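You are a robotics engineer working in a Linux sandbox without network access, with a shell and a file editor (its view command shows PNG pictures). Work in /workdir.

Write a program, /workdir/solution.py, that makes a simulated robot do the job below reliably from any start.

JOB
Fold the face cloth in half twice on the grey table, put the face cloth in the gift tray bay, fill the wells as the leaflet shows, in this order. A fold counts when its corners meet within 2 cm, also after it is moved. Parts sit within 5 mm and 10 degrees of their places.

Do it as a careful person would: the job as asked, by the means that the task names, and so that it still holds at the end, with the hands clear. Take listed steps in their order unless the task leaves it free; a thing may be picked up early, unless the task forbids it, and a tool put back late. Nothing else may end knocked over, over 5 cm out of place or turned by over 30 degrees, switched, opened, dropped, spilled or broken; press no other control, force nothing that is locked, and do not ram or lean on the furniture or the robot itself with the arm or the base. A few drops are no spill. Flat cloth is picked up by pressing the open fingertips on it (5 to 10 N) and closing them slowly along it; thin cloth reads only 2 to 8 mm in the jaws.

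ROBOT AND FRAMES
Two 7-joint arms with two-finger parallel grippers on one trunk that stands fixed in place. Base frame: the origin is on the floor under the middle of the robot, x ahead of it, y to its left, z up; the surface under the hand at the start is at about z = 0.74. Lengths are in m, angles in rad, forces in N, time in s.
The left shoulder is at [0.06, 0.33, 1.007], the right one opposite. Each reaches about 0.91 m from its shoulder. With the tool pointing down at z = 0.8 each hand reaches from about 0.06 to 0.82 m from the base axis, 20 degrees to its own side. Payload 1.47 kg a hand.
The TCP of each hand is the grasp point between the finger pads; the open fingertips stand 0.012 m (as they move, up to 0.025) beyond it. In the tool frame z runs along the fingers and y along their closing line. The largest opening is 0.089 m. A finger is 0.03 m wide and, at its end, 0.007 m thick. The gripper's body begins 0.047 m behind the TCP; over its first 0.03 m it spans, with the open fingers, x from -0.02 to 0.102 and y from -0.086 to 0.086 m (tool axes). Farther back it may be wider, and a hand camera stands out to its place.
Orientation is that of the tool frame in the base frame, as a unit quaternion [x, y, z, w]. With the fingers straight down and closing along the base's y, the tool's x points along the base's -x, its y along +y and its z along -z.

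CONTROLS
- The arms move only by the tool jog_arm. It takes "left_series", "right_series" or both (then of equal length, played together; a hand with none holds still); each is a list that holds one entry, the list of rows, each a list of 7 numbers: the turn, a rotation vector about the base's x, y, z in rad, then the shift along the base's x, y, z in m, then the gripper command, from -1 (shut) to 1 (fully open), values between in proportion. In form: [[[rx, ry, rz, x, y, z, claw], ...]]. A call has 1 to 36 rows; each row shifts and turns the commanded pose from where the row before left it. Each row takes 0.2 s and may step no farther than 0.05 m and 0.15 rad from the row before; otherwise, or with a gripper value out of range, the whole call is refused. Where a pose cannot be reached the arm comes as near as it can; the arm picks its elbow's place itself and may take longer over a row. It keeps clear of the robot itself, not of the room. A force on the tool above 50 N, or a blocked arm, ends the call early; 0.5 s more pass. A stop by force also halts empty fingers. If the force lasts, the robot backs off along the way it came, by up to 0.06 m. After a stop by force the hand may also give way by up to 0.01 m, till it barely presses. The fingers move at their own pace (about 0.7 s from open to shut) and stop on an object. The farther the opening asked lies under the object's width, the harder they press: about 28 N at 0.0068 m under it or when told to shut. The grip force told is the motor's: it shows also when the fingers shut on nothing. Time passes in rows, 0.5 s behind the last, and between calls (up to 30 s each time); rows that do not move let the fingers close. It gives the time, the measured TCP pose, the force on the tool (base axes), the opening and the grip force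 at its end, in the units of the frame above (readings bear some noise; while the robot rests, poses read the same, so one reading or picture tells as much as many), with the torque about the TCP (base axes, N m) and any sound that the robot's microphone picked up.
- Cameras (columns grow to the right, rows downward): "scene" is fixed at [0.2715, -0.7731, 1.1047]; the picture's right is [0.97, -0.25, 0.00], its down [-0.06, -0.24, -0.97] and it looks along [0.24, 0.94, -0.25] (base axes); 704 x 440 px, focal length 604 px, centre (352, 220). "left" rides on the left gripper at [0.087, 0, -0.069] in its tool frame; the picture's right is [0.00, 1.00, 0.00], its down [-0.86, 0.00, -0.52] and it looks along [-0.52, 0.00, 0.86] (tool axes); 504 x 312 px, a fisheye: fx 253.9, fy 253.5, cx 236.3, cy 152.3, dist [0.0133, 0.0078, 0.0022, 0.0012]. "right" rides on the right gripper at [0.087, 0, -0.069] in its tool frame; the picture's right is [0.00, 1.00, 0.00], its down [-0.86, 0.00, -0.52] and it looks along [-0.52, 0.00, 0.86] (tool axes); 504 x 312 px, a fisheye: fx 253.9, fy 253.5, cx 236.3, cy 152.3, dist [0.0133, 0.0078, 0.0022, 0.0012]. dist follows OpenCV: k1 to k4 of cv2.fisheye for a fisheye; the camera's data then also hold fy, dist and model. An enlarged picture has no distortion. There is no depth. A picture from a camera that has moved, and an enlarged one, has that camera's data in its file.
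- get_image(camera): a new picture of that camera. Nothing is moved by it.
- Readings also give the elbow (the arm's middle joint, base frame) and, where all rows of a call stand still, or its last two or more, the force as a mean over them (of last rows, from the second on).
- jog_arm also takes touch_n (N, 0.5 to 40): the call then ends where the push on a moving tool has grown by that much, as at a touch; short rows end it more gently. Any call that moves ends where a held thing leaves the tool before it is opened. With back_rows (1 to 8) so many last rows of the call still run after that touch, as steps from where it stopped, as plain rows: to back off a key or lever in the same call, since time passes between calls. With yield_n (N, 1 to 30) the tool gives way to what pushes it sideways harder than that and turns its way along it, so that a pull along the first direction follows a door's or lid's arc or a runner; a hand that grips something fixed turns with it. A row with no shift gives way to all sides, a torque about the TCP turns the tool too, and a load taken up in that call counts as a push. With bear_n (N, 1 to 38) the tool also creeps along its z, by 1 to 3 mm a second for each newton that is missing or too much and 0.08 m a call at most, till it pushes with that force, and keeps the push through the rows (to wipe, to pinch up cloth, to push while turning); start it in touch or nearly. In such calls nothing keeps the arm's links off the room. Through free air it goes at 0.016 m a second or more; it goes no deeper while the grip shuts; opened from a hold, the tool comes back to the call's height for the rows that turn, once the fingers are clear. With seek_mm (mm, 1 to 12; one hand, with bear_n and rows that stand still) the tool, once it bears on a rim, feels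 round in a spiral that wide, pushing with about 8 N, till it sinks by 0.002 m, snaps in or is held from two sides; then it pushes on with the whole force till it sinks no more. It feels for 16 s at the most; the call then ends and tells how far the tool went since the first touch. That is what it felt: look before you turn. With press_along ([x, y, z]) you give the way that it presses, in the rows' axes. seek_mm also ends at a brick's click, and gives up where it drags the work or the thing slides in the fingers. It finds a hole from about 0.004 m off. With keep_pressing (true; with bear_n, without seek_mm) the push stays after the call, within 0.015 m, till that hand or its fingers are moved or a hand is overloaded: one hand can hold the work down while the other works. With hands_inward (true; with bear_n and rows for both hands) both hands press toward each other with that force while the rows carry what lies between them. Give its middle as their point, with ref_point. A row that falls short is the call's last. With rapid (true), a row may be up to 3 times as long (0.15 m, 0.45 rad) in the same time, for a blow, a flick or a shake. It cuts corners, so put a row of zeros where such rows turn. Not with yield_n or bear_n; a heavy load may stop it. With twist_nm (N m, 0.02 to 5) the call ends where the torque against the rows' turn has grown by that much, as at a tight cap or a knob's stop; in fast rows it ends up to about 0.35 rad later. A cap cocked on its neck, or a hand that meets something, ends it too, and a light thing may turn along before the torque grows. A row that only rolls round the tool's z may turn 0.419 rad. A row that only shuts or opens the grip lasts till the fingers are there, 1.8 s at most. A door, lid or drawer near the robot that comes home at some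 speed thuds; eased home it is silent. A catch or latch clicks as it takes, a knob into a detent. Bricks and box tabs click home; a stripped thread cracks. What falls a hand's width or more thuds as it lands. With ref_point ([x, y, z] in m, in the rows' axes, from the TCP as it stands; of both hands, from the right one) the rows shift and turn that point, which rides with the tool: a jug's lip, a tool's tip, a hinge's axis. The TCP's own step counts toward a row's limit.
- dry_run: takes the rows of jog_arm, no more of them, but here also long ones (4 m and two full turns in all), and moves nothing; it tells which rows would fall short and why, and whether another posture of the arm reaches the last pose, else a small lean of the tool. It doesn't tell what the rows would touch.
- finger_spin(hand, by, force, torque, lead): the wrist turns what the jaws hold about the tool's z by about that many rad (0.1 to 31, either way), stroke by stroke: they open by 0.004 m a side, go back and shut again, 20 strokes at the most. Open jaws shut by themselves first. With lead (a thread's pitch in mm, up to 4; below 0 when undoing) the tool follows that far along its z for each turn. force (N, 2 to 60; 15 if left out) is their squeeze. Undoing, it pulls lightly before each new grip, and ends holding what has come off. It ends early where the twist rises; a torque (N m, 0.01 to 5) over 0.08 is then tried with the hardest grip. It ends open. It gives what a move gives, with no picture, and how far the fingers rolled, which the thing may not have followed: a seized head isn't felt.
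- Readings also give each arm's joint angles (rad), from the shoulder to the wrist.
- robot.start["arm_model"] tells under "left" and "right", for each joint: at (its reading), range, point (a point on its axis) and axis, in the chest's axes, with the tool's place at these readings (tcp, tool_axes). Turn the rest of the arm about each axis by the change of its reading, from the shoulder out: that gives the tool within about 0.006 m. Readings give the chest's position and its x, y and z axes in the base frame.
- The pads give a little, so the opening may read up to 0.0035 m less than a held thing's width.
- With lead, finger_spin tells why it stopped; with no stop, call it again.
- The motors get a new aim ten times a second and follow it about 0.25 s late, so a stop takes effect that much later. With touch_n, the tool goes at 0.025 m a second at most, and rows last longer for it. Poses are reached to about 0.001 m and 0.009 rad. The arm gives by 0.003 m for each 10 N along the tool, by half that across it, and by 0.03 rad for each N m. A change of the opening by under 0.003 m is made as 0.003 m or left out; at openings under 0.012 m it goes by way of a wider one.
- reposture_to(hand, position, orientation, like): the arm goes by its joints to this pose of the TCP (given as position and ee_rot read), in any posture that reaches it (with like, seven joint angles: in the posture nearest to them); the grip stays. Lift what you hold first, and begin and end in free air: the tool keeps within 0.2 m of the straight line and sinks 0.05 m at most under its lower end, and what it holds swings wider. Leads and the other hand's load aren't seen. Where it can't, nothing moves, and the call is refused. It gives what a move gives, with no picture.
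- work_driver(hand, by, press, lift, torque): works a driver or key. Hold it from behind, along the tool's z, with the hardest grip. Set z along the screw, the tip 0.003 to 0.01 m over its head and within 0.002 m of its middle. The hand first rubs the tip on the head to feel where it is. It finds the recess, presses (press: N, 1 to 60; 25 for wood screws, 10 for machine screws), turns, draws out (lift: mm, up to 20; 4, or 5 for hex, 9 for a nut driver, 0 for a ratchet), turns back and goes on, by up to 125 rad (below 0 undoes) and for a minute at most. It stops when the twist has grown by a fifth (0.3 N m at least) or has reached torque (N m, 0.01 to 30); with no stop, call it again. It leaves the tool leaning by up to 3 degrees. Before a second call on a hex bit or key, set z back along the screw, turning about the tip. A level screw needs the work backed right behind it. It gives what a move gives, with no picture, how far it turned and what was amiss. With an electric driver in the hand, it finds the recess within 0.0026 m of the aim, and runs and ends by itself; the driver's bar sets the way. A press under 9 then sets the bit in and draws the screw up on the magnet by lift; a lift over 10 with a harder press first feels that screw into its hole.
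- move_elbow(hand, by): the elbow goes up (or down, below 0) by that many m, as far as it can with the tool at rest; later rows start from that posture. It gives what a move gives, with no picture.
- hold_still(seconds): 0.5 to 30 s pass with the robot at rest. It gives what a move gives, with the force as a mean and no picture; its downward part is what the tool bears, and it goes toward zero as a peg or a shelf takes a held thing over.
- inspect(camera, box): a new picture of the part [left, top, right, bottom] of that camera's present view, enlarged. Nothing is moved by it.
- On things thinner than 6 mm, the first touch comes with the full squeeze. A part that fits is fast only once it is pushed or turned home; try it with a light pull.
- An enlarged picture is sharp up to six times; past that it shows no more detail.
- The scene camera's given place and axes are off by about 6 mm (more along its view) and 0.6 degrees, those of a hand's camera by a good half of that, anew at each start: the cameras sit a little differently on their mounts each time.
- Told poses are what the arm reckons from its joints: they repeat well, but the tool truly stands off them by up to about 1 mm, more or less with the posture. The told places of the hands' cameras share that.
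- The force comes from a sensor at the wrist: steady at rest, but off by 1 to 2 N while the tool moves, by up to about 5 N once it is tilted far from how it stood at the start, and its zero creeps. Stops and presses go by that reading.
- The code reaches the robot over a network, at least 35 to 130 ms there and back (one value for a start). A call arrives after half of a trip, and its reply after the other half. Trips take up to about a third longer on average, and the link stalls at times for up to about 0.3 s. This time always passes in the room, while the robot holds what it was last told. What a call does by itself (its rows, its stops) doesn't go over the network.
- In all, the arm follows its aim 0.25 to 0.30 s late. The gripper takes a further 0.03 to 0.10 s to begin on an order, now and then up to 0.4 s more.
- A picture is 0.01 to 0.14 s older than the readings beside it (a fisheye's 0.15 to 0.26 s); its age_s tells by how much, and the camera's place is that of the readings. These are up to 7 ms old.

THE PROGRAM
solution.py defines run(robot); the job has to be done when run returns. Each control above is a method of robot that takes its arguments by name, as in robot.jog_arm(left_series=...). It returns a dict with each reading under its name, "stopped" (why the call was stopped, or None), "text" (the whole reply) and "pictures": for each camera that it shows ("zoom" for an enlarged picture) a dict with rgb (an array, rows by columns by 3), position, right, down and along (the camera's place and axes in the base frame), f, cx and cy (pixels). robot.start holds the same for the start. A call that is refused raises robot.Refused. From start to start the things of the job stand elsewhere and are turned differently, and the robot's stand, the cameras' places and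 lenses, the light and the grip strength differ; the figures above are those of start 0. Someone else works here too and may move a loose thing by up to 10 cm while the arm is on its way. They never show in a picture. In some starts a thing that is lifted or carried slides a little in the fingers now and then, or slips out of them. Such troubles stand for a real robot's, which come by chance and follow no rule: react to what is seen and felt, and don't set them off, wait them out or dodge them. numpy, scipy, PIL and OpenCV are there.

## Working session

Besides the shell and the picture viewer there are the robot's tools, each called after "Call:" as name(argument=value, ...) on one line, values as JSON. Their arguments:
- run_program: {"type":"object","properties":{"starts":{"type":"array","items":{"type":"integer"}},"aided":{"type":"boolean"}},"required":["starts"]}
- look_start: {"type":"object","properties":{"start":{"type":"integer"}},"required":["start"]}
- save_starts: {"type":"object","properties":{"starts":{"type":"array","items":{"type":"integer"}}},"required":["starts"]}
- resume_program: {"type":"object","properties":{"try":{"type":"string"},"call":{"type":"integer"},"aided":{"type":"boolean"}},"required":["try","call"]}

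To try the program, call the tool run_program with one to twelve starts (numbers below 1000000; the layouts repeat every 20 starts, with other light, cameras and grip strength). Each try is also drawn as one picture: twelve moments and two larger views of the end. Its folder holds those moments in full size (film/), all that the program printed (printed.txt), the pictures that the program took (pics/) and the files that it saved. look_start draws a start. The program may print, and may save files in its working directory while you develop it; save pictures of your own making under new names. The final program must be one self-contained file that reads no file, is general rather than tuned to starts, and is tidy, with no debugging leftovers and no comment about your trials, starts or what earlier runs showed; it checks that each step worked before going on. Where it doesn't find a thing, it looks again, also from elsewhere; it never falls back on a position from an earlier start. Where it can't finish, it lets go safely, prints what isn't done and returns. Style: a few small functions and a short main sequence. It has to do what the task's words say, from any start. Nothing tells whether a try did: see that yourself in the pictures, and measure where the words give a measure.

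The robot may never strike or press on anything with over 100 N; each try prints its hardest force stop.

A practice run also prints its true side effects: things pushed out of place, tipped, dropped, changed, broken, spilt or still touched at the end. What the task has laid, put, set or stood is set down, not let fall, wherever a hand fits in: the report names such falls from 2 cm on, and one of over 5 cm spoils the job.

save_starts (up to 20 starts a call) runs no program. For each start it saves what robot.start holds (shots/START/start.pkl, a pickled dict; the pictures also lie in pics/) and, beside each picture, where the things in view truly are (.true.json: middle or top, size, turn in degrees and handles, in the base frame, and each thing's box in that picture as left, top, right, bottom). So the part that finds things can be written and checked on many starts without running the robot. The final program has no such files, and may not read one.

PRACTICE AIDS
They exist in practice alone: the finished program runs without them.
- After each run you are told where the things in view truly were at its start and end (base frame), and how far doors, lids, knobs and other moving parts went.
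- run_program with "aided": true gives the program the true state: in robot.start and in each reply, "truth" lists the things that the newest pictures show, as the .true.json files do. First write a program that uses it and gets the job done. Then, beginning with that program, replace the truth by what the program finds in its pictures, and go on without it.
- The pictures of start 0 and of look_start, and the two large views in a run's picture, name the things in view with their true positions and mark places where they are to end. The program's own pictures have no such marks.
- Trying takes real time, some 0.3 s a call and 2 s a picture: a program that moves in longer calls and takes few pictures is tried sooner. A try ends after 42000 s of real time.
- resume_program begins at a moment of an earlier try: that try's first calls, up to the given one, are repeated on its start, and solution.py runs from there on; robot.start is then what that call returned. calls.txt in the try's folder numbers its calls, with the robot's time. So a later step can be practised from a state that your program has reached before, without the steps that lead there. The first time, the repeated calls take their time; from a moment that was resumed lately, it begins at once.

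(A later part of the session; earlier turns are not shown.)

```bash
cd /workdir; python t45.py 028 029 030; python t43.py 028 029 030; cat dev.py
```

```text
028 14   r f 55 askew  -2 err( -1, -2) held(-14,  0,  1) res(-23, 11) | l f-35 askew   0 err(  0,  2) held(  0, -1,  0) res( 24, 12) |
028 181  r f 50 askew  -1 err( -0, -0) held(-15,  1,  1) res( -9,  5) | l f-40 askew   1 err( -1,  2) held(  2, -2,  1) res( -9,  0) |
028 187  r f 31 askew  -1 err( -2, -3) held(-14,  0,  2) res(-29,  7) | l f-59 askew   1 err( -1,  0) held(  1, -1,  0) res( 26,  3) |
028 191  r f 37 askew  -1 err( -0,  1) held(-13,  1,  2) res(-17,  7) | l f-53 askew   1 err( -4,  2) held(  3, -1, -3) res( -6,  1) |
028 196  r f 40 askew  -5 err( -1, -5) held(-11, -1,-12) res(-16, 13) | l f-50 askew   3 err( -2,  1) held( -1, -2, -0) res(-14,  3) |
028 198  r f 40 askew -35 err( -5, -3) held(-19,  1, -4) res( -4,  5) | l f-50 askew  16 err( -1,  1) held( -4, -2, -3) res( -8,  1) |
028 34   r f 37 askew  -5 err( -0, -2) held(-16,  0,  3) res(-12,  9) | l f-53 askew   3 err( -1,  2) held(  0, -1,  0) res( -8,  1) |
028 74   r f 31 askew  -1 err( -2, -2) held(-13,  1, -1) res(-26, 11) | l f-59 askew   1 err( -1,  1) held(  1, -1,  0) res( 25, 14) |
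028 94   r f 36 askew -24 err( -3, -2) held(-17,  1, -3) res(  0,  7) | l f-55 askew   4 err( -2,  3) held(  0, -1, -4) res( -8,  2) |
029 114  r f 35 askew -30 err( -2, -1) held(-20,  1, -3) res( -3,  4) | l f-56 askew   6 err( -2,  3) held( -1, -1, -4) res( -6,  2) |
029 120  r f 29 askew -40 err( -4, -2) held(-21, -0, -5) res(  8, 14) | l f-61 askew  16 err( -3,  1) held( -3, -2, -1) res( -4,  6) |
029 122  r f 29 askew -41 err( -5, -2) held(-21,  1, -5) res(  8, 14) | l f-61 askew  17 err( -3,  2) held( -3, -2, -7) res( -3,  7) |
029 124  r f 30 askew -47 err( -2,  3) held(-24,  1, -6) res(  5,  9) | l f-60 askew  18 err( -3,  3) held( -2, -1,-12) res( -3,  4) |
029 131  r f 29 askew -41 err( -4, -2) held(-22,  1, -5) res(  8, 15) | l f-60 askew  16 err( -1,  0) held( -3,-11,  6) res( -8,  6) |
029 133  r f 30 askew -42 err( -1,  1) held(-24,  1, -8) res(  7,  9) | l f-59 askew  15 err( -3,  0) held( -1, -2,  0) res( -4,  4) |
029 134  r f 31 askew -30 err( -2,  0) held(-19,  2, -3) res( -3,  7) | l f-59 askew   5 err( -2,  1) held( -1, -1,  1) res(-11,  3) |
029 135  r f 28 askew -44 err(  0,  1) held(-26,  1, -7) res(  6,  7) | l f-62 askew  17 err( -3,  3) held( -1, -1, -8) res( -2,  2) |
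029 137  r f 32 askew -41 err( -3, -3) held(-21, -0, -5) res(  8, 14) | l f-58 askew  17 err( -2,  2) held( -1, -1, -7) res( -6,  5) |
029 138  r f 32 askew -40 err( -3, -3) held(-21,  1, -5) res( 12, 12) | l f-59 askew  16 err( -2,  1) held( -3, -9,  8) res( -3,  4) |
029 154  r f 52 askew   1 err( -0, -1) held(-12,  0,  2) res(-14, 12) | l f-38 askew   1 err( -1,  0) held(  1, -0,  1) res( -4,  4) |
029 168  r f 32 askew -37 err( -4, -1) held(-22,  1, -5) res(  4, 10) | l f-58 askew  14 err( -3,  0) held( -1,-10,  7) res( -8,  4) |
030 120  r f 32 askew -43 err( -4, -3) held(-21,  0, -4) res(  8, 14) | l f-58 askew  18 err( -3,  2) held( -2, -1, -9) res( -3,  5) |
030 122  r f 29 askew -40 err( -5, -2) held(-20,  1, -5) res(  9, 15) | l f-61 askew  15 err( -3,  2) held( -3, -9,  7) res( -8,  7) |
030 124  r f 32 askew -43 err( -5, -1) held(-22,  1, -4) res(  7, 13) | l f-57 askew  18 err( -3,  4) held( -1, -0, -9) res( -5,  5) |
030 131  r f 28 askew -39 err( -4, -2) held(-22,  1, -5) res(  8, 14) | l f-61 askew  15 err( -2,  1) held( -3,-10,  7) res( -8,  4) |
030 135  r f 31 askew -43 err( -4, -2) held(-23,  0, -5) res(  9, 14) | l f-59 askew  17 err( -2,  3) held( -2, -0, -8) res( -4,  6) |
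030 137  r f 29 askew -41 err( -3, -3) held(-20,  0, -4) res(  8, 14) | l f-61 askew  16 err( -2,  2) held( -4, -2, -3) res( -6,  6) |
030 138  r f 28 askew -39 err( -4, -3) held(-21,  1, -6) res( 12, 13) | l f-62 askew  17 err( -2,  1) held( -3, -9,  7) res( -1,  5) |
030 161  r f 29 askew -42 err( -4, -1) held(-22,  0, -4) res(  9, 13) | l f-61 askew  17 err( -2,  1) held( -0, -1, -5) res( -5,  4) |
030 163  r f 30 askew -39 err( -3, -2) held(-22,  2, -7) res(  5,  9) | l f-60 askew  16 err( -3,  1) held( -0, -5,  4) res( -5,  3) |
030 166  r f 30 askew -43 err( -3, -2) held(-22,  1, -5) res(  8, 13) | l f-60 askew  18 err( -2,  1) held( -3, -1, -7) res(  1,  7) |
030 167  r f 29 askew -43 err( -5, -2) held(-21,  1, -5) res(  9, 14) | l f-61 askew  18 err( -3,  2) held( -2, -1, -7) res( -6,  4) |
030 168  r f 31 askew -39 err( -4, -2) held(-20,  1, -6) res(  8, 15) | l f-59 askew  16 err( -4,  1) held( -1,-11,  6) res( -6,  5) |
029 114  L277 W137 a 92 BL ( 65,136) BR ( 66,-138) Lf ( -6,  2) R ( -3,  4) w [9.9] | BLmv ( -3,-18) top (  5,  5) 3rd ( -1, 18) 2nd ( -6,  2) | end (  6,  1) ( -2, 18) ( -5,  3) 19
029 120  L288 W141 a 95 BL ( 67,133) BR ( 58,-144) Lf ( -3,  6) R (  9, 13) w [9.2] | BLmv (  1,-14) top ( -4, 12) 3rd (  2, 17) 2nd ( -2,  7) | end ( -6, 17) (  0, 23) ( -1, 11) 23
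029 122  L284 W138 a 95 BL ( 68,134) BR ( 59,-143) Lf ( -2,  7) R (  9, 13) w [8.8] | BLmv (  2,-17) top ( -5, 10) 3rd (  1, 14) 2nd ( -3,  8) | end ( -1,  4) (  1, 14) ( -1, 10) 14
029 124  L282 W138 a 93 BL ( 68,135) BR ( 62,-142) Lf ( -3,  4) R (  5,  9) w [9.9] | BLmv (  2,-16) top (  2, 10) 3rd (  3, 20) 2nd ( -1,  5) | end ( 13, -6) ( 11,  8) (  5,  1) 14
029 131  L283 W138 a 95 BL ( 69,135) BR ( 58,-143) Lf ( -7,  7) R (  9, 14) w [9.6] | BLmv (  1,-16) top ( -4,  6) 3rd (  2, 13) 2nd ( -6,  8) | end (  0, -3) (  3,  8) ( -4,  7) 11
029 133  L281 W140 a 93 BL ( 67,136) BR ( 60,-141) Lf ( -4,  4) R (  7,  9) w [10.8] | BLmv (  4,-13) top ( -5,  1) 3rd ( -1, 11) 2nd ( -4,  4) | end ( -4, -6) ( -2,  8) (  0,  4) 14
029 134  L282 W139 a 91 BL ( 67,136) BR ( 67,-139) Lf (-11,  3) R ( -3,  7) w [10.6] | BLmv ( -0,-13) top (  2,  6) 3rd ( -3, 15) 2nd ( -9,  3) | end (  3,  4) ( -4, 17) ( -9,  6) 17
029 135  L284 W141 a 92 BL ( 65,135) BR ( 60,-142) Lf ( -2,  2) R (  6,  7) w [10.5] | BLmv (  3,-16) top ( -5,  8) 3rd ( -0, 18) 2nd ( -1,  3) | end ( -1,  7) (  2, 17) (  2,  5) 17
029 137  L287 W140 a 95 BL ( 68,134) BR ( 58,-143) Lf ( -6,  6) R (  9, 13) w [8.7] | BLmv (  2,-16) top ( -3, 10) 3rd (  3, 16) 2nd ( -4,  6) | end ( 15, -8) ( 16,  4) (  6,  1) 17
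029 138  L289 W141 a 96 BL ( 67,131) BR ( 56,-144) Lf ( -3,  4) R ( 13, 11) w [8.8] | BLmv ( -2,-17) top ( -5, 15) 3rd (  8, 20) 2nd ( -1,  5) | end (-20, 59) ( -9, 64) (-36, 74) 82
029 154  L277 W139 a 88 BL ( 64,135) BR ( 63,-142) Lf ( -4,  4) R (-14, 12) w [10.9] | BLmv (  2,-14) top ( -1,  4) 3rd ( -6, 13) 2nd ( -4,  4) | end ( -1, -4) (-10,  8) ( -5,  5) 15
029 168  L282 W138 a 93 BL ( 69,133) BR ( 62,-141) Lf ( -8,  4) R (  5, 10) w [10.9] | BLmv ( -1,-13) top (  0,  3) 3rd (  3, 11) 2nd ( -7,  4) | end (  8,-12) (  8,  0) (  1,  4) 17
030 120  L288 W141 a 94 BL ( 67,133) BR ( 59,-144) Lf ( -3,  5) R (  9, 13) w [11.2] | BLmv (  1,-13) top ( -1,  9) 3rd (  6, 15) 2nd ( -2,  6) | end ( -1,  6) (  3, 16) ( -1,  9) 16
030 122  L285 W139 a 95 BL ( 69,133) BR ( 58,-143) Lf ( -7,  8) R ( 10, 14) w [8.8] | BLmv (  1,-15) top ( -4,  6) 3rd (  2, 14) 2nd ( -8,  8) | end ( -4,  5) (  0, 16) ( -5,  9) 16
030 124  L284 W139 a 94 BL ( 67,133) BR ( 59,-145) Lf ( -5,  5) R (  8, 12) w [10.6] | BLmv (  3,-14) top ( -3, 11) 3rd (  1, 17) 2nd ( -3,  6) | end ( -3,  9) ( -1, 19) ( -2,  9) 19
030 131  L283 W138 a 95 BL ( 69,135) BR ( 59,-143) Lf ( -8,  5) R (  9, 13) w [10.9] | BLmv (  2,-16) top ( -6,  5) 3rd (  2, 12) 2nd ( -6,  6) | end ( -2, -4) (  2,  8) ( -1,  6) 13
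030 135  L286 W140 a 94 BL ( 66,132) BR ( 57,-145) Lf ( -4,  6) R ( 10, 13) w [10.7] | BLmv (  2,-16) top ( -5, 12) 3rd (  2, 16) 2nd ( -1,  7) | end ( -3,  9) (  0, 17) ( -1,  9) 17
030 137  L286 W140 a 95 BL ( 68,134) BR ( 58,-143) Lf ( -5,  6) R (  9, 13) w [9.9] | BLmv (  2,-15) top ( -5,  6) 3rd (  1, 14) 2nd ( -5,  7) | end ( -4,  1) (  0, 12) ( -2,  6) 12
030 138  L289 W140 a 96 BL ( 64,132) BR ( 56,-144) Lf ( -1,  5) R ( 13, 12) w [10.4] | BLmv ( -2,-15) top ( -3, 15) 3rd ( 10, 21) 2nd (  2,  6) | end ( -2, 11) (  7, 20) (  3,  7) 21
030 161  L286 W139 a 96 BL ( 69,134) BR ( 59,-142) Lf ( -5,  5) R ( 10, 12) w [10.3] | BLmv (  0,-15) top ( -6,  5) 3rd (  2, 11) 2nd ( -3,  5) | end ( -3, -2) (  1, 11) ( -1,  8) 14
030 163  L283 W139 a 93 BL ( 69,133) BR ( 61,-142) Lf ( -5,  3) R (  5,  9) w [10.8] | BLmv (  2,-12) top ( -3,  5) 3rd (  1, 13) 2nd ( -4,  4) | end ( -2,  2) (  0, 14) ( -1,  6) 14
030 166  L287 W140 a 94 BL ( 63,133) BR ( 57,-144) Lf (  2,  7) R (  9, 12) w [10.8] | BLmv (  2,-14) top ( -3,  5) 3rd (  4, 13) 2nd (  2,  7) | end (  1, -1) (  3, 12) (  3,  7) 13
030 167  L286 W140 a 95 BL ( 68,135) BR ( 58,-142) Lf ( -6,  4) R ( 10, 13) w [10.5] | BLmv (  2,-16) top ( -7,  6) 3rd (  0, 13) 2nd ( -5,  5) | end ( -6,  4) (  0, 15) ( -2,  8) 15
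030 168  L286 W139 a 94 BL ( 67,134) BR ( 59,-144) Lf ( -6,  5) R (  9, 14) w [10.9] | BLmv (  1,-15) top ( -3,  5) 3rd (  4, 12) 2nd ( -4,  6) | end (  0, -3) (  3,  9) ( -2,  7) 12
"""logging wrappers for development"""
import os,time,pickle,functools,numpy as np
np.set_printoptions(suppress=True,linewidth=200,precision=4)
def log(*a):
    with open('log.txt','a') as f: print(*a,file=f)
def start_no(): return int(os.getcwd().split('start')[-1].split('_')[0])
class Cap(Exception): pass
class Spy:
    def __init__(s,r): s._r=r; s.start=r.start; s.Refused=r.Refused; s.t=0; s.n=0; s.truth=r.start.get('truth'); s.known={}; s.shots=[]; s.cap=1200
    def true(s,name): return [t for t in s.truth or [] if name in t['name']]
    def __getattr__(s,n):
        def f(**k):
            if s.t>s.cap: raise Cap()
            t=time.time(); r=getattr(s._r,n)(**k); s.t=r.get('time',s.t); s.n+=1
            if 'truth' in r and r['pictures']: s.truth=r['truth']
            keep=[l for l in r['text'].split('\n') if not any(x in l for x in('chest','elbow','joint','torque','ee_rot')) or 'reach' in l or 'stop' in l]
            with open('texts.txt','a') as g: print(s.n,n,'real %.1f'%(time.time()-t),{a:(len(b[0]) if 'series' in a else b) for a,b in k.items()},' | '.join(keep),file=g)
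            for l in r['text'].split('\n'):
                if 'out of reach' in l: log('   !!',s.n,l[:170])
            return r
        return f
def fmt(x):
    if isinstance(x,np.ndarray): return str(np.round(x,4)) if x.size<13 else 'arr'
    if isinstance(x,(tuple,list)): return '('+','.join(fmt(y) for y in x[:12])+')'
    if isinstance(x,float): return '%.4f'%x
    if isinstance(x,dict): return 'dict'
    return str(x) if isinstance(x,(str,int,bool,np.bool_,type(None))) else '.'
def trace(P,spy,names,args=True):
    for n in names.split():
        def w(f,n=n):
            @functools.wraps(f)
            def g(*a,**k):
                r=f(*a,**k); log('%d t=%.1f'%(spy.n,spy.t),n,fmt([x for x in a if fmt(x) not in('.','dict')]) if args else '','->',fmt(r)); return r
            return g
        setattr(P,n,w(getattr(P,n)))
def keep_pictures(P,spy):
    f=P.Arms.picture
    def g(self,hand,point,radius):
        p=f(self,hand,point,radius); q=dict(p,rgb=np.clip(p['rgb'],0,400).astype(np.float16),point=np.array(point))
        pickle.dump((q,spy.truth,{k:v for k,v in self.now.items() if k not in('pictures','truth','text')}),open('pic_%03d.pkl'%spy.n,'wb')); return p
    P.Arms.picture=g
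def cloth_truth(spy):
    t=spy.true('face cloth'); return np.array(t[0]['own_corners']) if t else None
def cstr(spy,O):
    c=cloth_truth(spy)
    if c is None: return 'none'
    c=np.rint((c-[*O,.74])*1000).astype(int); t=spy.true('face cloth')[0]
    d=c[:,None]-c[None]; sp=np.linalg.norm(d[...,:2],axis=2).max()
    if sp<90:
        m=np.rint(c[:,:2].mean(0)).astype(int)
        return 'at %d,%d: '%tuple(m)+' '.join('%d,%d,%d'%tuple(q-[*m,0]) for q in c)+' SPREAD %d/%d open %.2f top %d'%(sp,np.linalg.norm(d,axis=2).max(),t['lies_open'],(t['top_z']-.74)*1000)
    return ' '.join('%d,%d,%d'%tuple(q) for q in c)+' open %.2f top %d'%(t['lies_open'],(t['top_z']-.74)*1000)
def watch_cloth(P,spy):
    """truth of the corners at each picture, and a scene picture after each move with cloth in a hand"""
    import cv2
    O=np.array([t for t in spy.start['truth'] if t['name']=='grey table'][0]['top'][:2]); spy.O=O; spy.on=False; spy.both=False
    f=P.Arms.picture
    def g(self,hand,point,radius):
        p=f(self,hand,point,radius)
        if spy.on: log('   pic',spy.n,hand,cstr(spy,O))
        return p
    P.Arms.picture=g
    m=P.Arms.move
    def h(self,ways,*a,**k):
        r=m(self,ways,*a,**k)
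        if spy.on and any(self.asked[x]==0 for x in ways) and (len(ways)==1 or spy.both):
            w=' '.join('%s w%.1f tip%s'%(x[0],self.width(x)*1000,np.rint((self.pose(x)[0]+self.pose(x)[1][:,2]*.0245-[*O,.74])*1000).astype(int)) for x in ways)
            zoom(P,spy,self.pose(list(ways)[0])[0])
            log('   mv',spy.n,'t%.1f'%spy.t,w,'|',cstr(spy,O),'STOP' if r else '')
        return r
    P.Arms.move=h
def watch_parts(P,spy):
    """true place of the held part against the program's idea, just before it goes in"""
    f=P.insert
    def g(arms,shape,foot,xy,turn):
        spy.get_image(camera='right'); b=P.foot_place(arms,foot)
        c=[t for t in spy.truth if any(k in t['name'] for k in('guest','vial','balm'))]
        if c:
            t=min(c,key=lambda t:np.linalg.norm(np.array(t['centre'])-b-[0,0,.02]))
            held='%s w%.1f %s tilt %d'%(kind_of(t['name']),arms.width('right')*1000,np.round((np.array(t['centre'])-[0,0,t['size'][2]/2]-b)*1000,1),t['tilt'])
        else: held='?'
        if spy.miss: xy=xy+spy.miss(); held+=' MISS'
        t0=spy.t; r=f(arms,shape,foot,xy,turn); log('   %d'%spy.n,held,'insert %s took %.1f foot z %.1f'%(r,spy.t-t0,(P.foot_place(arms,foot)[2]-.744)*1000)); return r
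    spy.miss=None
    P.insert=g

def zoom(P,spy,p,half=0.13):
    import cv2
    c=spy.start['pictures']['scene']; c=dict(c,axes=P.camera_axes(c),position=np.array(c['position']))
    p=np.array([p[0],p[1],(p[2]+.74)/2]); uv=P.pixels(c,p); h=c['f']*half/np.linalg.norm(p-c['position'])
    H,W=c['rgb'].shape[:2]; box=np.clip([uv[0]-h,uv[1]-.75*h,uv[0]+h,uv[1]+.75*h],0,[W,H,W,H])
    try: im=spy.inspect(camera='scene',box=[int(v) for v in box])['pictures']['zoom']['rgb']
    except Exception: im=spy.get_image(camera='scene')['pictures']['scene']['rgb']
    cv2.imwrite('sc_%03d.jpg'%spy.n,im[:,:,::-1])

def kind_of(n): return 'vial' if 'vial' in n else 'balm' if 'balm' in n else n.split()[0] if 'guest' in n else None
def nearest(spy,kind,xy):
    c=[t for t in spy.truth or [] if kind_of(t['name'])==kind]
    return min(c,key=lambda t:np.linalg.norm(np.array(t['centre'][:2])-xy[:2])) if c else None
def sstr(P,spy,s):
    if s is None: return 'None'
    t=nearest(spy,s.kind,s.middle)
    out='%s at %s tilt %d head %d'%(s.kind,np.rint((s.middle-[0,0,.74])*1000).astype(int),np.degrees(np.arccos(np.clip(s.axis[2],-1,1))),P.heading(s.axis))
    return out+(' | true tilt %d yaw %d err %s'%(t['tilt'],t['yaw'],np.rint((s.middle-t['centre'])*1000).astype(int)) if t else ' | no truth')
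def watch_strays(P,spy):
    def wrap(n,show):
        f=getattr(P,n)
        @functools.wraps(f)
        def g(*a,**k):
            n0=spy.n; r=f(*a,**k); log('%d-%d t=%.0f %s'%(n0,spy.n,spy.t,n),show(r,*a)); return r
        setattr(P,n,g)
    def fit(r,sc,kind,near):
        pickle.dump((kind,near,sc.standing()),open('fit_%03d.pkl'%spy.n,'wb')); return '%.2f '%r[1]+sstr(P,spy,r[0])
    wrap('sight_stray',fit)
    wrap('settled',lambda r,*a:sstr(P,spy,r))
    wrap('move_aside',lambda r,sc,s,c,*pl:'%s %s'%(fmt(r),'TURN' if pl else 'free'))
    wrap('grip',lambda r,arms,*a:'%s w%.1f %s'%(fmt(r),arms.width('right')*1000,P.facing_and_lean(arms.pose('right')[1]).round()))
    wrap('tip_over',lambda r,sc,s,f:'facing %d'%f)
    wrap('set_down',lambda r,sc,k,*a:'%s %s %s'%(k,r,fmt(sc.parts[-1].at) if r else ''))
    wrap('tidy_up',lambda r,sc:'filled %d missing %s'%(len(sc.filled),sc.missing()))
    wrap('fill',lambda r,sc,w:'%s %s'%(w.kind,r))
    fo=P.follow
    def follow(scene,shape,foot,way):
        t0=spy.t; r=fo(scene,shape,foot,way); arms=scene.arms; b=P.foot_place(arms,foot)
        if not r:
            log('LOST',spy.n,'h%d'%(shape.height*1000),'after %.1f of %d rows'%(spy.t-t0,len(way)),'at',np.rint((b-[*spy.O,.74])*1000).astype(int),'w%.1f'%(arms.width('right')*1000),str(arms.now['stopped'])[:70])
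            spy.hold_still(seconds=1); spy.get_image(camera='right')
        elif spy.held: spy.get_image(camera='right')
        c=[t for t in spy.truth or [] if kind_of(t['name']) and abs(t['size'][2]-shape.height)<.001]
        if c and (spy.held or not r):
            t=min(c,key=lambda t:np.linalg.norm(np.array(t['centre'])-b-[0,0,shape.height/2])); e=(np.array(t['centre'])-[0,0,shape.height/2]-b)*1000
            if not r or abs(e).max()>2.5 or t['tilt']>2: log('   part',kind_of(t['name']),np.rint(e).astype(int),'tilt',t['tilt'])
        return r
    P.follow=follow; spy.held=False
    P.print=lambda *a:log('PRINT',spy.n,*a)
    init=P.Scene.__init__
    def start(self,arms): spy.scene=self; init(self,arms)
    P.Scene.__init__=start
    f=P.Scene.note_wells
    def note_wells(self):
        b=set(self.filled); f(self); a=set(self.filled); spy.scene=self
        if a!=b: log('%d note_wells lost %s gained %s'%(spy.n,[w.kind for w in b-a],[w.kind for w in a-b]))
    P.Scene.note_wells=note_wells
    r=P.Arms.reposture
    def rp(self,hand,via): log('REPOSTURE',spy.n,hand); r(self,hand,via)
    P.Arms.reposture=rp
def report(P,spy):
    spy.cap=1e9; spy.scene.note_tray()
    tr=[t for t in spy.truth or [] if t['name']=='gift tray']
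    if not tr: return log('no tray in view')
    a=tr[0]['yaw']-90; a=(a+90)%180-90; tray=np.r_[np.array(tr[0]['centre'][:2])-.0715*P.toward(a+90),a]; out=[]
    for w in P.WELLS:
        xy=P.on_tray(tray,w.at); t=nearest(spy,w.kind,xy)
        out.append('%s %s'%(w.kind[:3],'?' if t is None else '%d/%d/%d'%(P.dist(t['centre'][:2],xy)*1000,t['foot_top_z'][0]*1000-744,t['tilt'])+('/y%d'%((t['yaw']-a+15)%30-15) if w.shape is P.SOAP else '')))
    log('END t=%.0f'%spy.t,' '.join(out))
def induce(P,spy,s,soaps=2,tall=3):
    """practice only: let some parts fall on their way"""
    rng=np.random.default_rng(s); todo=set([*rng.choice(6,soaps,False),*6+rng.choice(5,tall,False)]); fill,follow=P.fill,P.follow; on=[False]
    @functools.wraps(fill)
    def f(scene,well):
        i=P.WELLS.index(well); on[0]=i in todo; todo.discard(i)
        try: return fill(scene,well)
        finally: on[0]=False
    def g(scene,shape,foot,way):
        if not on[0]: return follow(scene,shape,foot,way)
        on[0]=False; k=int(rng.integers(2,len(way)+1)); gap=shape.width+.014
        if k>=len(way)-1: way=way+[way[-1]._replace(tcp=way[-1].tcp+P.at_height(rng.normal(0,.005,2),0)),P.Via(),P.Via(opening=gap),P.Via()]
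        else: way=way[:k]+[way[k]._replace(opening=gap),way[k+1]]
        scene.arms.move({'right':way},step=.03); scene.lost=P.foot_place(scene.arms,foot)[:2]; log('DROP',spy.n,k,fmt(P.foot_place(scene.arms,foot))); return False
    P.fill,P.follow=f,g
def resumed(P,spy):
    """Arms for a resumed try"""
    st=dict(spy.hold_still(seconds=.5)); st['pictures']={h:spy.get_image(camera=h)['pictures'][h] for h in('left','right','scene')}; spy.start=st
    return P.Arms(spy)
```

```bash
cd /workdir; cat t44.py; python t44.py 029 030; grep -n CORNER_BACK src_028/f_cloth.py src_030/f_cloth.py | head; grep -n "END_GRIP, " src_0*/f_cloth.py
```

```text
import glob,re,sys,pickle,numpy as np, prog as P
from scipy.spatial.transform import Rotation as R
np.set_printoptions(suppress=True,linewidth=200)
for d in sorted(sum([glob.glob('runs/%s_start*'%r) for r in sys.argv[1:]],[])):
    L=[l for l in open(d+'/log.txt') if ' cloth folds' in l]
    i=[k for k,l in enumerate(L) if 'folds 1 rag 0' in l]
    if not i: continue
    n=int(L[i[-1]].split()[0]); files=[f for f in sorted(glob.glob(d+'/pic_*.pkl')) if int(f[-7:-4])<=n][-5:]
    data=[pickle.load(open(f,'rb')) for f in files]
    cs=[np.array([t for t in tr if t['name']=='face cloth'][0]['own_corners']) for _,tr,_ in data]
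    pose=lambda now,h:(np.array(now[h+'_position']),R.from_quat(now[h+'_ee_rot']).as_matrix())
    f=lambda v:'('+','.join('%3.0f'%x for x in v)+')'
    s=d[5:].replace('_start',' ').ljust(8); now=data[2][2]; tips={}
    for h,k in(('right',0),('left',1)):
        t0,T0=pose(data[k][2],h); t,T=pose(now,h); tip=t+T[:,2]*.0245; tips[h]=tip
        j=np.linalg.norm(cs[2]-tip,axis=1).argmin(); lo=[m for m in range(4) if (m-j)%2 and cs[2][m,2]<.76]; 
        lo=min(lo,key=lambda m:cs[2][m,2]) if lo else 0
        s+=' %s pinch fl%s w%.1f held%s lowmv%s res%s |'%(h[0],f(P.facing_and_lean(T0)),now[h+'_width']*1000,f((cs[2][j]-tip)@T*1000),f((cs[4][lo]-cs[2][lo])[:2]*1000),f((cs[4][j]-cs[4][lo])[:2]*1000))
    print(s,'span %.0f'%((tips['left']-tips['right'])[1]*1000))
029 114  r pinch fl( 35, 30) w4.0 held(-20,  1, -3) lowmv(  1,  0) res( -3,  4) | l pinch fl(-56, -0) w5.9 held( -1, -1, -4) lowmv(  0, -1) res( -6,  2) | span 221
029 120  r pinch fl( 29, 30) w4.0 held(-21, -0, -5) lowmv( -2, -1) res(  8, 14) | l pinch fl(-61, -0) w6.4 held( -3, -2, -1) lowmv(  4,  1) res( -4,  6) | span 221
029 122  r pinch fl( 29, 30) w4.0 held(-21,  1, -5) lowmv( -1, -2) res(  8, 14) | l pinch fl(-61,  0) w5.2 held( -3, -2, -7) lowmv(  0,  0) res( -3,  7) | span 222
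029 124  r pinch fl( 30, 30) w4.2 held(-24,  1, -6) lowmv(  1, -3) res(  5,  9) | l pinch fl(-60, -0) w4.9 held( -2, -1,-12) lowmv(  4,  0) res( -3,  4) | span 218
029 131  r pinch fl( 29, 30) w3.8 held(-22,  1, -5) lowmv( -4, -2) res(  8, 15) | l pinch fl(-60, -0) w4.5 held( -3,-11,  6) lowmv(  5,  1) res( -8,  6) | span 220
029 133  r pinch fl( 30, 30) w4.0 held(-24,  1, -8) lowmv( -7, -2) res(  7,  9) | l pinch fl(-59, -0) w6.4 held( -1, -2,  0) lowmv(  2, -1) res( -4,  4) | span 213
029 134  r pinch fl( 31, 30) w4.0 held(-19,  2, -3) lowmv( -1, -1) res( -3,  7) | l pinch fl(-59,  0) w4.0 held( -1, -1,  1) lowmv(  2,  0) res(-11,  3) | span 227
029 135  r pinch fl( 28, 30) w4.0 held(-26,  1, -7) lowmv( -6, -2) res(  6,  7) | l pinch fl(-62,  0) w5.3 held( -1, -1, -8) lowmv(  2,  0) res( -2,  2) | span 216
029 137  r pinch fl( 32, 30) w4.1 held(-21, -0, -5) lowmv( -2, -3) res(  8, 14) | l pinch fl(-58, -0) w5.2 held( -1, -1, -7) lowmv(  3,  0) res( -6,  5) | span 225
029 138  r pinch fl( 32, 30) w4.0 held(-21,  1, -5) lowmv(  3,  0) res( 12, 12) | l pinch fl(-59,  0) w4.5 held( -3, -9,  8) lowmv(  4, -1) res( -3,  4) | span 222
029 154  r pinch fl( 52, 30) w3.9 held(-12,  0,  2) lowmv( -4,  0) res(-14, 12) | l pinch fl(-38,  0) w3.6 held(  1, -0,  1) lowmv( -3,  0) res( -4,  4) | span 217
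029 168  r pinch fl( 32, 30) w3.7 held(-22,  1, -5) lowmv( -2,  2) res(  4, 10) | l pinch fl(-58, -0) w4.3 held( -1,-10,  7) lowmv(  7,  1) res( -8,  4) | span 218
030 120  r pinch fl( 32, 30) w4.0 held(-21,  0, -4) lowmv( -1, -2) res(  8, 14) | l pinch fl(-58,  0) w5.2 held( -2, -1, -9) lowmv(  2,  0) res( -3,  5) | span 225
030 122  r pinch fl( 29, 30) w4.0 held(-20,  1, -5) lowmv( -4, -2) res(  9, 15) | l pinch fl(-61,  0) w4.3 held( -3, -9,  7) lowmv(  4,  0) res( -8,  7) | span 221
030 124  r pinch fl( 32, 30) w4.2 held(-22,  1, -4) lowmv( -1, -3) res(  7, 13) | l pinch fl(-57,  0) w4.9 held( -1, -0, -9) lowmv(  3,  0) res( -5,  5) | span 221
030 131  r pinch fl( 28, 30) w3.8 held(-22,  1, -5) lowmv( -3, -4) res(  8, 14) | l pinch fl(-61,  0) w4.5 held( -3,-10,  7) lowmv(  5,  0) res( -8,  4) | span 222
030 135  r pinch fl( 31, 30) w4.0 held(-23,  0, -5) lowmv( -2, -2) res(  9, 14) | l pinch fl(-59, -0) w4.8 held( -2, -0, -8) lowmv(  2,  0) res( -4,  6) | span 221
030 137  r pinch fl( 29, 30) w4.1 held(-20,  0, -4) lowmv( -2, -2) res(  8, 14) | l pinch fl(-61, -0) w6.4 held( -4, -2, -3) lowmv(  3,  0) res( -6,  6) | span 221
030 138  r pinch fl( 28, 30) w4.0 held(-21,  1, -6) lowmv(  3, -3) res( 12, 13) | l pinch fl(-62, -0) w4.5 held( -3, -9,  7) lowmv(  3, -2) res( -1,  5) | span 222
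030 161  r pinch fl( 29, 30) w4.1 held(-22,  0, -4) lowmv(  2, -6) res(  9, 13) | l pinch fl(-61,  0) w5.3 held( -0, -1, -5) lowmv( -1, -5) res( -5,  4) | span 221
030 163  r pinch fl( 30, 40) w3.6 held(-22,  2, -7) lowmv( -3,  2) res(  5,  9) | l pinch fl(-60,  0) w4.8 held( -0, -5,  4) lowmv(  4,  2) res( -5,  3) | span 222
030 166  r pinch fl( 30, 32) w4.0 held(-22,  1, -5) lowmv( -2, -2) res(  8, 13) | l pinch fl(-60,  0) w5.6 held( -3, -1, -7) lowmv(  3,  0) res(  1,  7) | span 222
030 167  r pinch fl( 29, 30) w4.1 held(-21,  1, -5) lowmv( -3, -1) res(  9, 14) | l pinch fl(-61,  0) w5.4 held( -2, -1, -7) lowmv(  4,  1) res( -6,  4) | span 222
030 168  r pinch fl( 31, 30) w4.0 held(-20,  1, -6) lowmv( -2, -3) res(  8, 15) | l pinch fl(-59,  0) w4.3 held( -1,-11,  6) lowmv(  5,  0) res( -6,  5) | span 224
src_028/f_cloth.py:110:CORNER_BACK = {"left": (0.027, 0.010), "right": (0.047, 0.023)}
src_028/f_cloth.py:275:    goal = {hand: lower[hand] - back * ahead + inset * inward[hand] for hand, (back, inset) in CORNER_BACK.items()}
src_030/f_cloth.py:110:CORNER_BACK = {"left": (0.027, 0.010), "right": (0.047, 0.023)}
src_030/f_cloth.py:280:    goal = {hand: lower[hand] - back * ahead + inset * inward[hand] for hand, (back, inset) in CORNER_BACK.items()}
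src_030/f_cloth.py:111:END_GRIP, END_GOAL, END_GAP = -0.1135, (0.0775, 0.0045), 0.044  # from the strip's middle
src_031/f_cloth.py:111:END_GRIP, END_GOAL, END_GAP = -0.1135, (0.0725, 0.0045), 0.044  # from the strip's middle
```

```bash
cd /workdir; for s in 131 168 161 166 122 124; do echo == $s; grep -E "ST |cloth folds 2" runs/030_start$s/log.txt | cut -c1-170; done; diff <(sed -n '/^def take_open_side/,/^def make_room/p' src_028/f_cloth.py) <(sed -n '/^def take_open_side/,/^def make_room/p' src/f_cloth.py); grep -n "^BRINK" src_028/f_cloth.py; ls runs/031_start205 runs/031_start205/film
```

```text
== 131
92 t=146 cloth folds 2 rag 0 L146 W140 a93 | at -225,255: 3,-5,4 -3,-1,23 4,7,19 -3,0,11 SPREAD 12/20 open 0.27 top 37 edge -373.9
100 t=160 cloth folds 2 rag 0 L146 W139 a-180 | at -400,434: 6,2,0 0,-3,18 -7,3,13 -1,-4,5 SPREAD 13/19 open 0.28 top 32 edge -373.9
  ST clamp 108 w12.2 tip [-376  371    5] | -25,63,-4 -29,57,19 -37,64,12 -31,58,5
  ST lift 110 w10.9 tip [-295  370  149] | -28,60,13 0,61,35 -9,67,38 -27,57,23
  ST hang 112 w10.9 tip [ -83 -281  148] | 53,40,6 59,11,31 67,19,34 52,37,17
  ST laid 114 w10.9 tip [ -84 -186   32] | 56,36,-10 57,27,20 64,39,15 53,40,-1
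  ST open 116 w35.5 tip [ -84 -195   42] | 55,46,-23 56,37,5 61,50,2 51,50,-13
120 t=190 cloth folds 2 rag 0 L149 W143 a93 | at -23,-146: 0,-2,7 -2,-6,27 2,6,23 -1,4,15 SPREAD 12/20 open 0.26 top 39 edge -373.9
== 168
92 t=141 cloth folds 2 rag 0 L147 W142 a91 | at -224,257: 1,-6,4 -2,-1,23 4,6,19 -3,0,11 SPREAD 12/19 open 0.26 top 37 edge -374.2
100 t=154 cloth folds 2 rag 0 L147 W142 a-181 | at -400,433: 7,1,0 1,-2,18 -6,4,13 0,-4,5 SPREAD 13/19 open 0.27 top 32 edge -374.2
  ST clamp 108 w11.2 tip [-375  370    6] | -23,62,-5 -28,59,18 -35,66,13 -30,59,4
  ST lift 110 w9.9 tip [-295  370  148] | -30,56,11 2,61,33 -9,67,35 -28,55,21
  ST hang 112 w9.9 tip [ -84 -281  149] | 54,35,7 59,10,30 68,18,32 55,33,17
  ST laid 114 w9.9 tip [ -83 -188   32] | 54,33,-11 57,27,17 66,37,12 55,38,0
  ST open 116 w36.0 tip [ -84 -196   42] | 55,42,-22 57,35,3 62,47,1 52,47,-13
123 t=192 cloth folds 2 rag 0 L150 W145 a92 | at -23,-150: 0,-3,8 0,-6,27 3,6,22 -2,4,14 SPREAD 12/19 open 0.26 top 38 edge -374.2
== 161
82 t=125 cloth folds 2 rag 0 L146 W141 a94 | at -224,246: 2,-5,3 -4,-1,25 3,6,22 -2,0,13 SPREAD 11/23 open 0.27 top 38 edge -374.1
90 t=138 cloth folds 2 rag 0 L147 W140 a-181 | at -401,434: 7,1,-1 1,-4,19 -7,3,14 -1,-2,7 SPREAD 14/21 open 0.28 top 32 edge -374.1
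  ST clamp 98 w10.8 tip [-375  370    6] | -25,63,-5 -28,56,21 -37,64,15 -32,60,7
  ST lift 100 w10.1 tip [-294  370  148] | -34,53,11 1,58,33 -12,66,34 -27,57,22
  ST hang 102 w10.1 tip [ -85 -278  148] | 54,35,15 52,8,40 60,20,42 55,31,27
  ST laid 104 w10.1 tip [ -84 -186   32] | 58,32,-9 56,25,18 65,36,16 59,35,5
  ST open 106 w36.0 tip [ -84 -194   43] | 57,41,-21 56,34,5 61,46,4 56,44,-8
113 t=175 cloth folds 2 rag 0 L150 W143 a92 | at -22,-148: 1,-4,7 -2,-6,27 2,7,24 0,4,17 SPREAD 13/20 open 0.26 top 40 edge -374.1
== 166
92 t=138 cloth folds 2 rag 0 L148 W142 a92 | at -224,255: 0,-6,3 -3,-1,23 3,7,20 1,1,12 SPREAD 13/21 open 0.27 top 38 edge -374.2
100 t=151 cloth folds 2 rag 0 L149 W142 a-181 | at -398,333: 8,0,-2 0,-3,18 -7,2,14 -1,0,7 SPREAD 15/22 open 0.27 top 33 edge -374.2
  ST clamp 108 w10.8 tip [-375  270    6] | -21,59,-8 -28,56,16 -36,63,12 -30,61,4
  ST lift 110 w9.6 tip [-295  270  148] | -32,50,7 0,60,29 -19,65,29 -29,57,18
  ST hang 112 w9.6 tip [ -81 -281  147] | 49,33,9 54,2,35 60,8,39 55,31,20
  ST laid 114 w9.6 tip [ -82 -188   32] | 50,29,-13 56,20,22 63,28,21 56,33,-2
  ST open 116 w36.4 tip [ -83 -196   43] | 52,37,-23 54,34,1 58,46,-3 55,42,-13
120 t=181 cloth folds 2 rag 0 L153 W145 a92 | at -22,-152: -2,-5,7 -1,-6,27 1,7,22 1,2,16 SPREAD 13/20 open 0.26 top 37 edge -374.2
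== 122
92 t=146 cloth folds 2 rag 0 L148 W141 a93 | at -227,256: 3,-7,4 -2,-1,23 4,7,19 -6,0,10 SPREAD 14/20 open 0.27 top 37 edge -374.1
100 t=160 cloth folds 2 rag 0 L148 W140 a-181 | at -398,383: 7,3,1 0,-1,18 -8,4,13 -1,-5,4 SPREAD 15/19 open 0.27 top 33 edge -374.1
  ST clamp 108 w10.8 tip [-376  319    6] | -22,65,-4 -27,60,18 -36,66,12 -29,57,4
  ST lift 110 w9.5 tip [-295  320  148] | -25,60,10 1,62,31 -7,67,37 -25,56,19
  ST hang 112 w9.5 tip [ -83 -281  148] | 59,32,5 60,4,30 68,11,34 55,29,15
  ST laid 114 w9.5 tip [ -83 -188   32] | 64,24,-7 60,21,24 68,32,18 59,30,4
  ST open 116 w35.6 tip [ -84 -196   42] | 62,34,-23 58,35,5 63,46,-1 56,41,-13
120 t=191 cloth folds 2 rag 0 L153 W142 a90 | at -18,-154: 2,-7,9 -2,-2,26 2,9,21 -3,2,14 SPREAD 16/20 open 0.26 top 39 edge -374.1
== 124
98 t=155 cloth folds 2 rag 0 L147 W141 a92 | at -218,254: 2,-8,4 -2,3,24 2,9,19 -1,-2,12 SPREAD 17/23 open 0.27 top 37 edge -375.3
106 t=168 cloth folds 2 rag 0 L148 W140 a-180 | at -400,442: 10,2,1 -3,-1,17 -9,2,11 2,-1,6 SPREAD 19/21 open 0.27 top 32 edge -375.3
  ST clamp 114 w10.6 tip [-377  377    6] | -21,64,-5 -32,58,17 -39,62,12 -28,60,4
  ST lift 116 w9.5 tip [-297  378  148] | -28,59,8 -4,62,32 -15,66,33 -22,60,19
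  ST hang 118 w9.5 tip [ -84 -279  147] | 58,35,4 60,14,30 66,25,31 59,29,16
  ST laid 120 w9.5 tip [ -83 -186   32] | 62,26,-9 57,31,17 65,38,13 60,31,3
  ST open 122 w35.7 tip [ -84 -195   43] | 61,36,-24 57,41,2 61,50,-3 58,42,-12
126 t=200 cloth folds 2 rag 0 L153 W143 a92 | at -20,-149: 2,-9,8 -1,0,27 1,10,22 0,0,15 SPREAD 19/23 open 0.27 top 37 edge -375.3
4c4
<     xy = np.array([scene.edge - 0.008, (square.middle + toward(square.along) * square.length / 2)[1]])
---
>     xy = np.array([scene.edge - 0.006, (square.middle + toward(square.along) * square.length / 2)[1]])
9c9
<         if arms.width("left") > 0.0075:
---
>         if arms.width("left") > 0.009:
runs/031_start205:
calls.txt
film
film.png
pics
printed.txt
solution.py

runs/031_start205/film:
00_0s.png
01_26s.png
02_49s.png
03_85s.png
04_114s.png
05_142s.png
06_182s.png
07_225s.png
08_282s.png
09_387s.png
10_486s.png
11_586s.png
```

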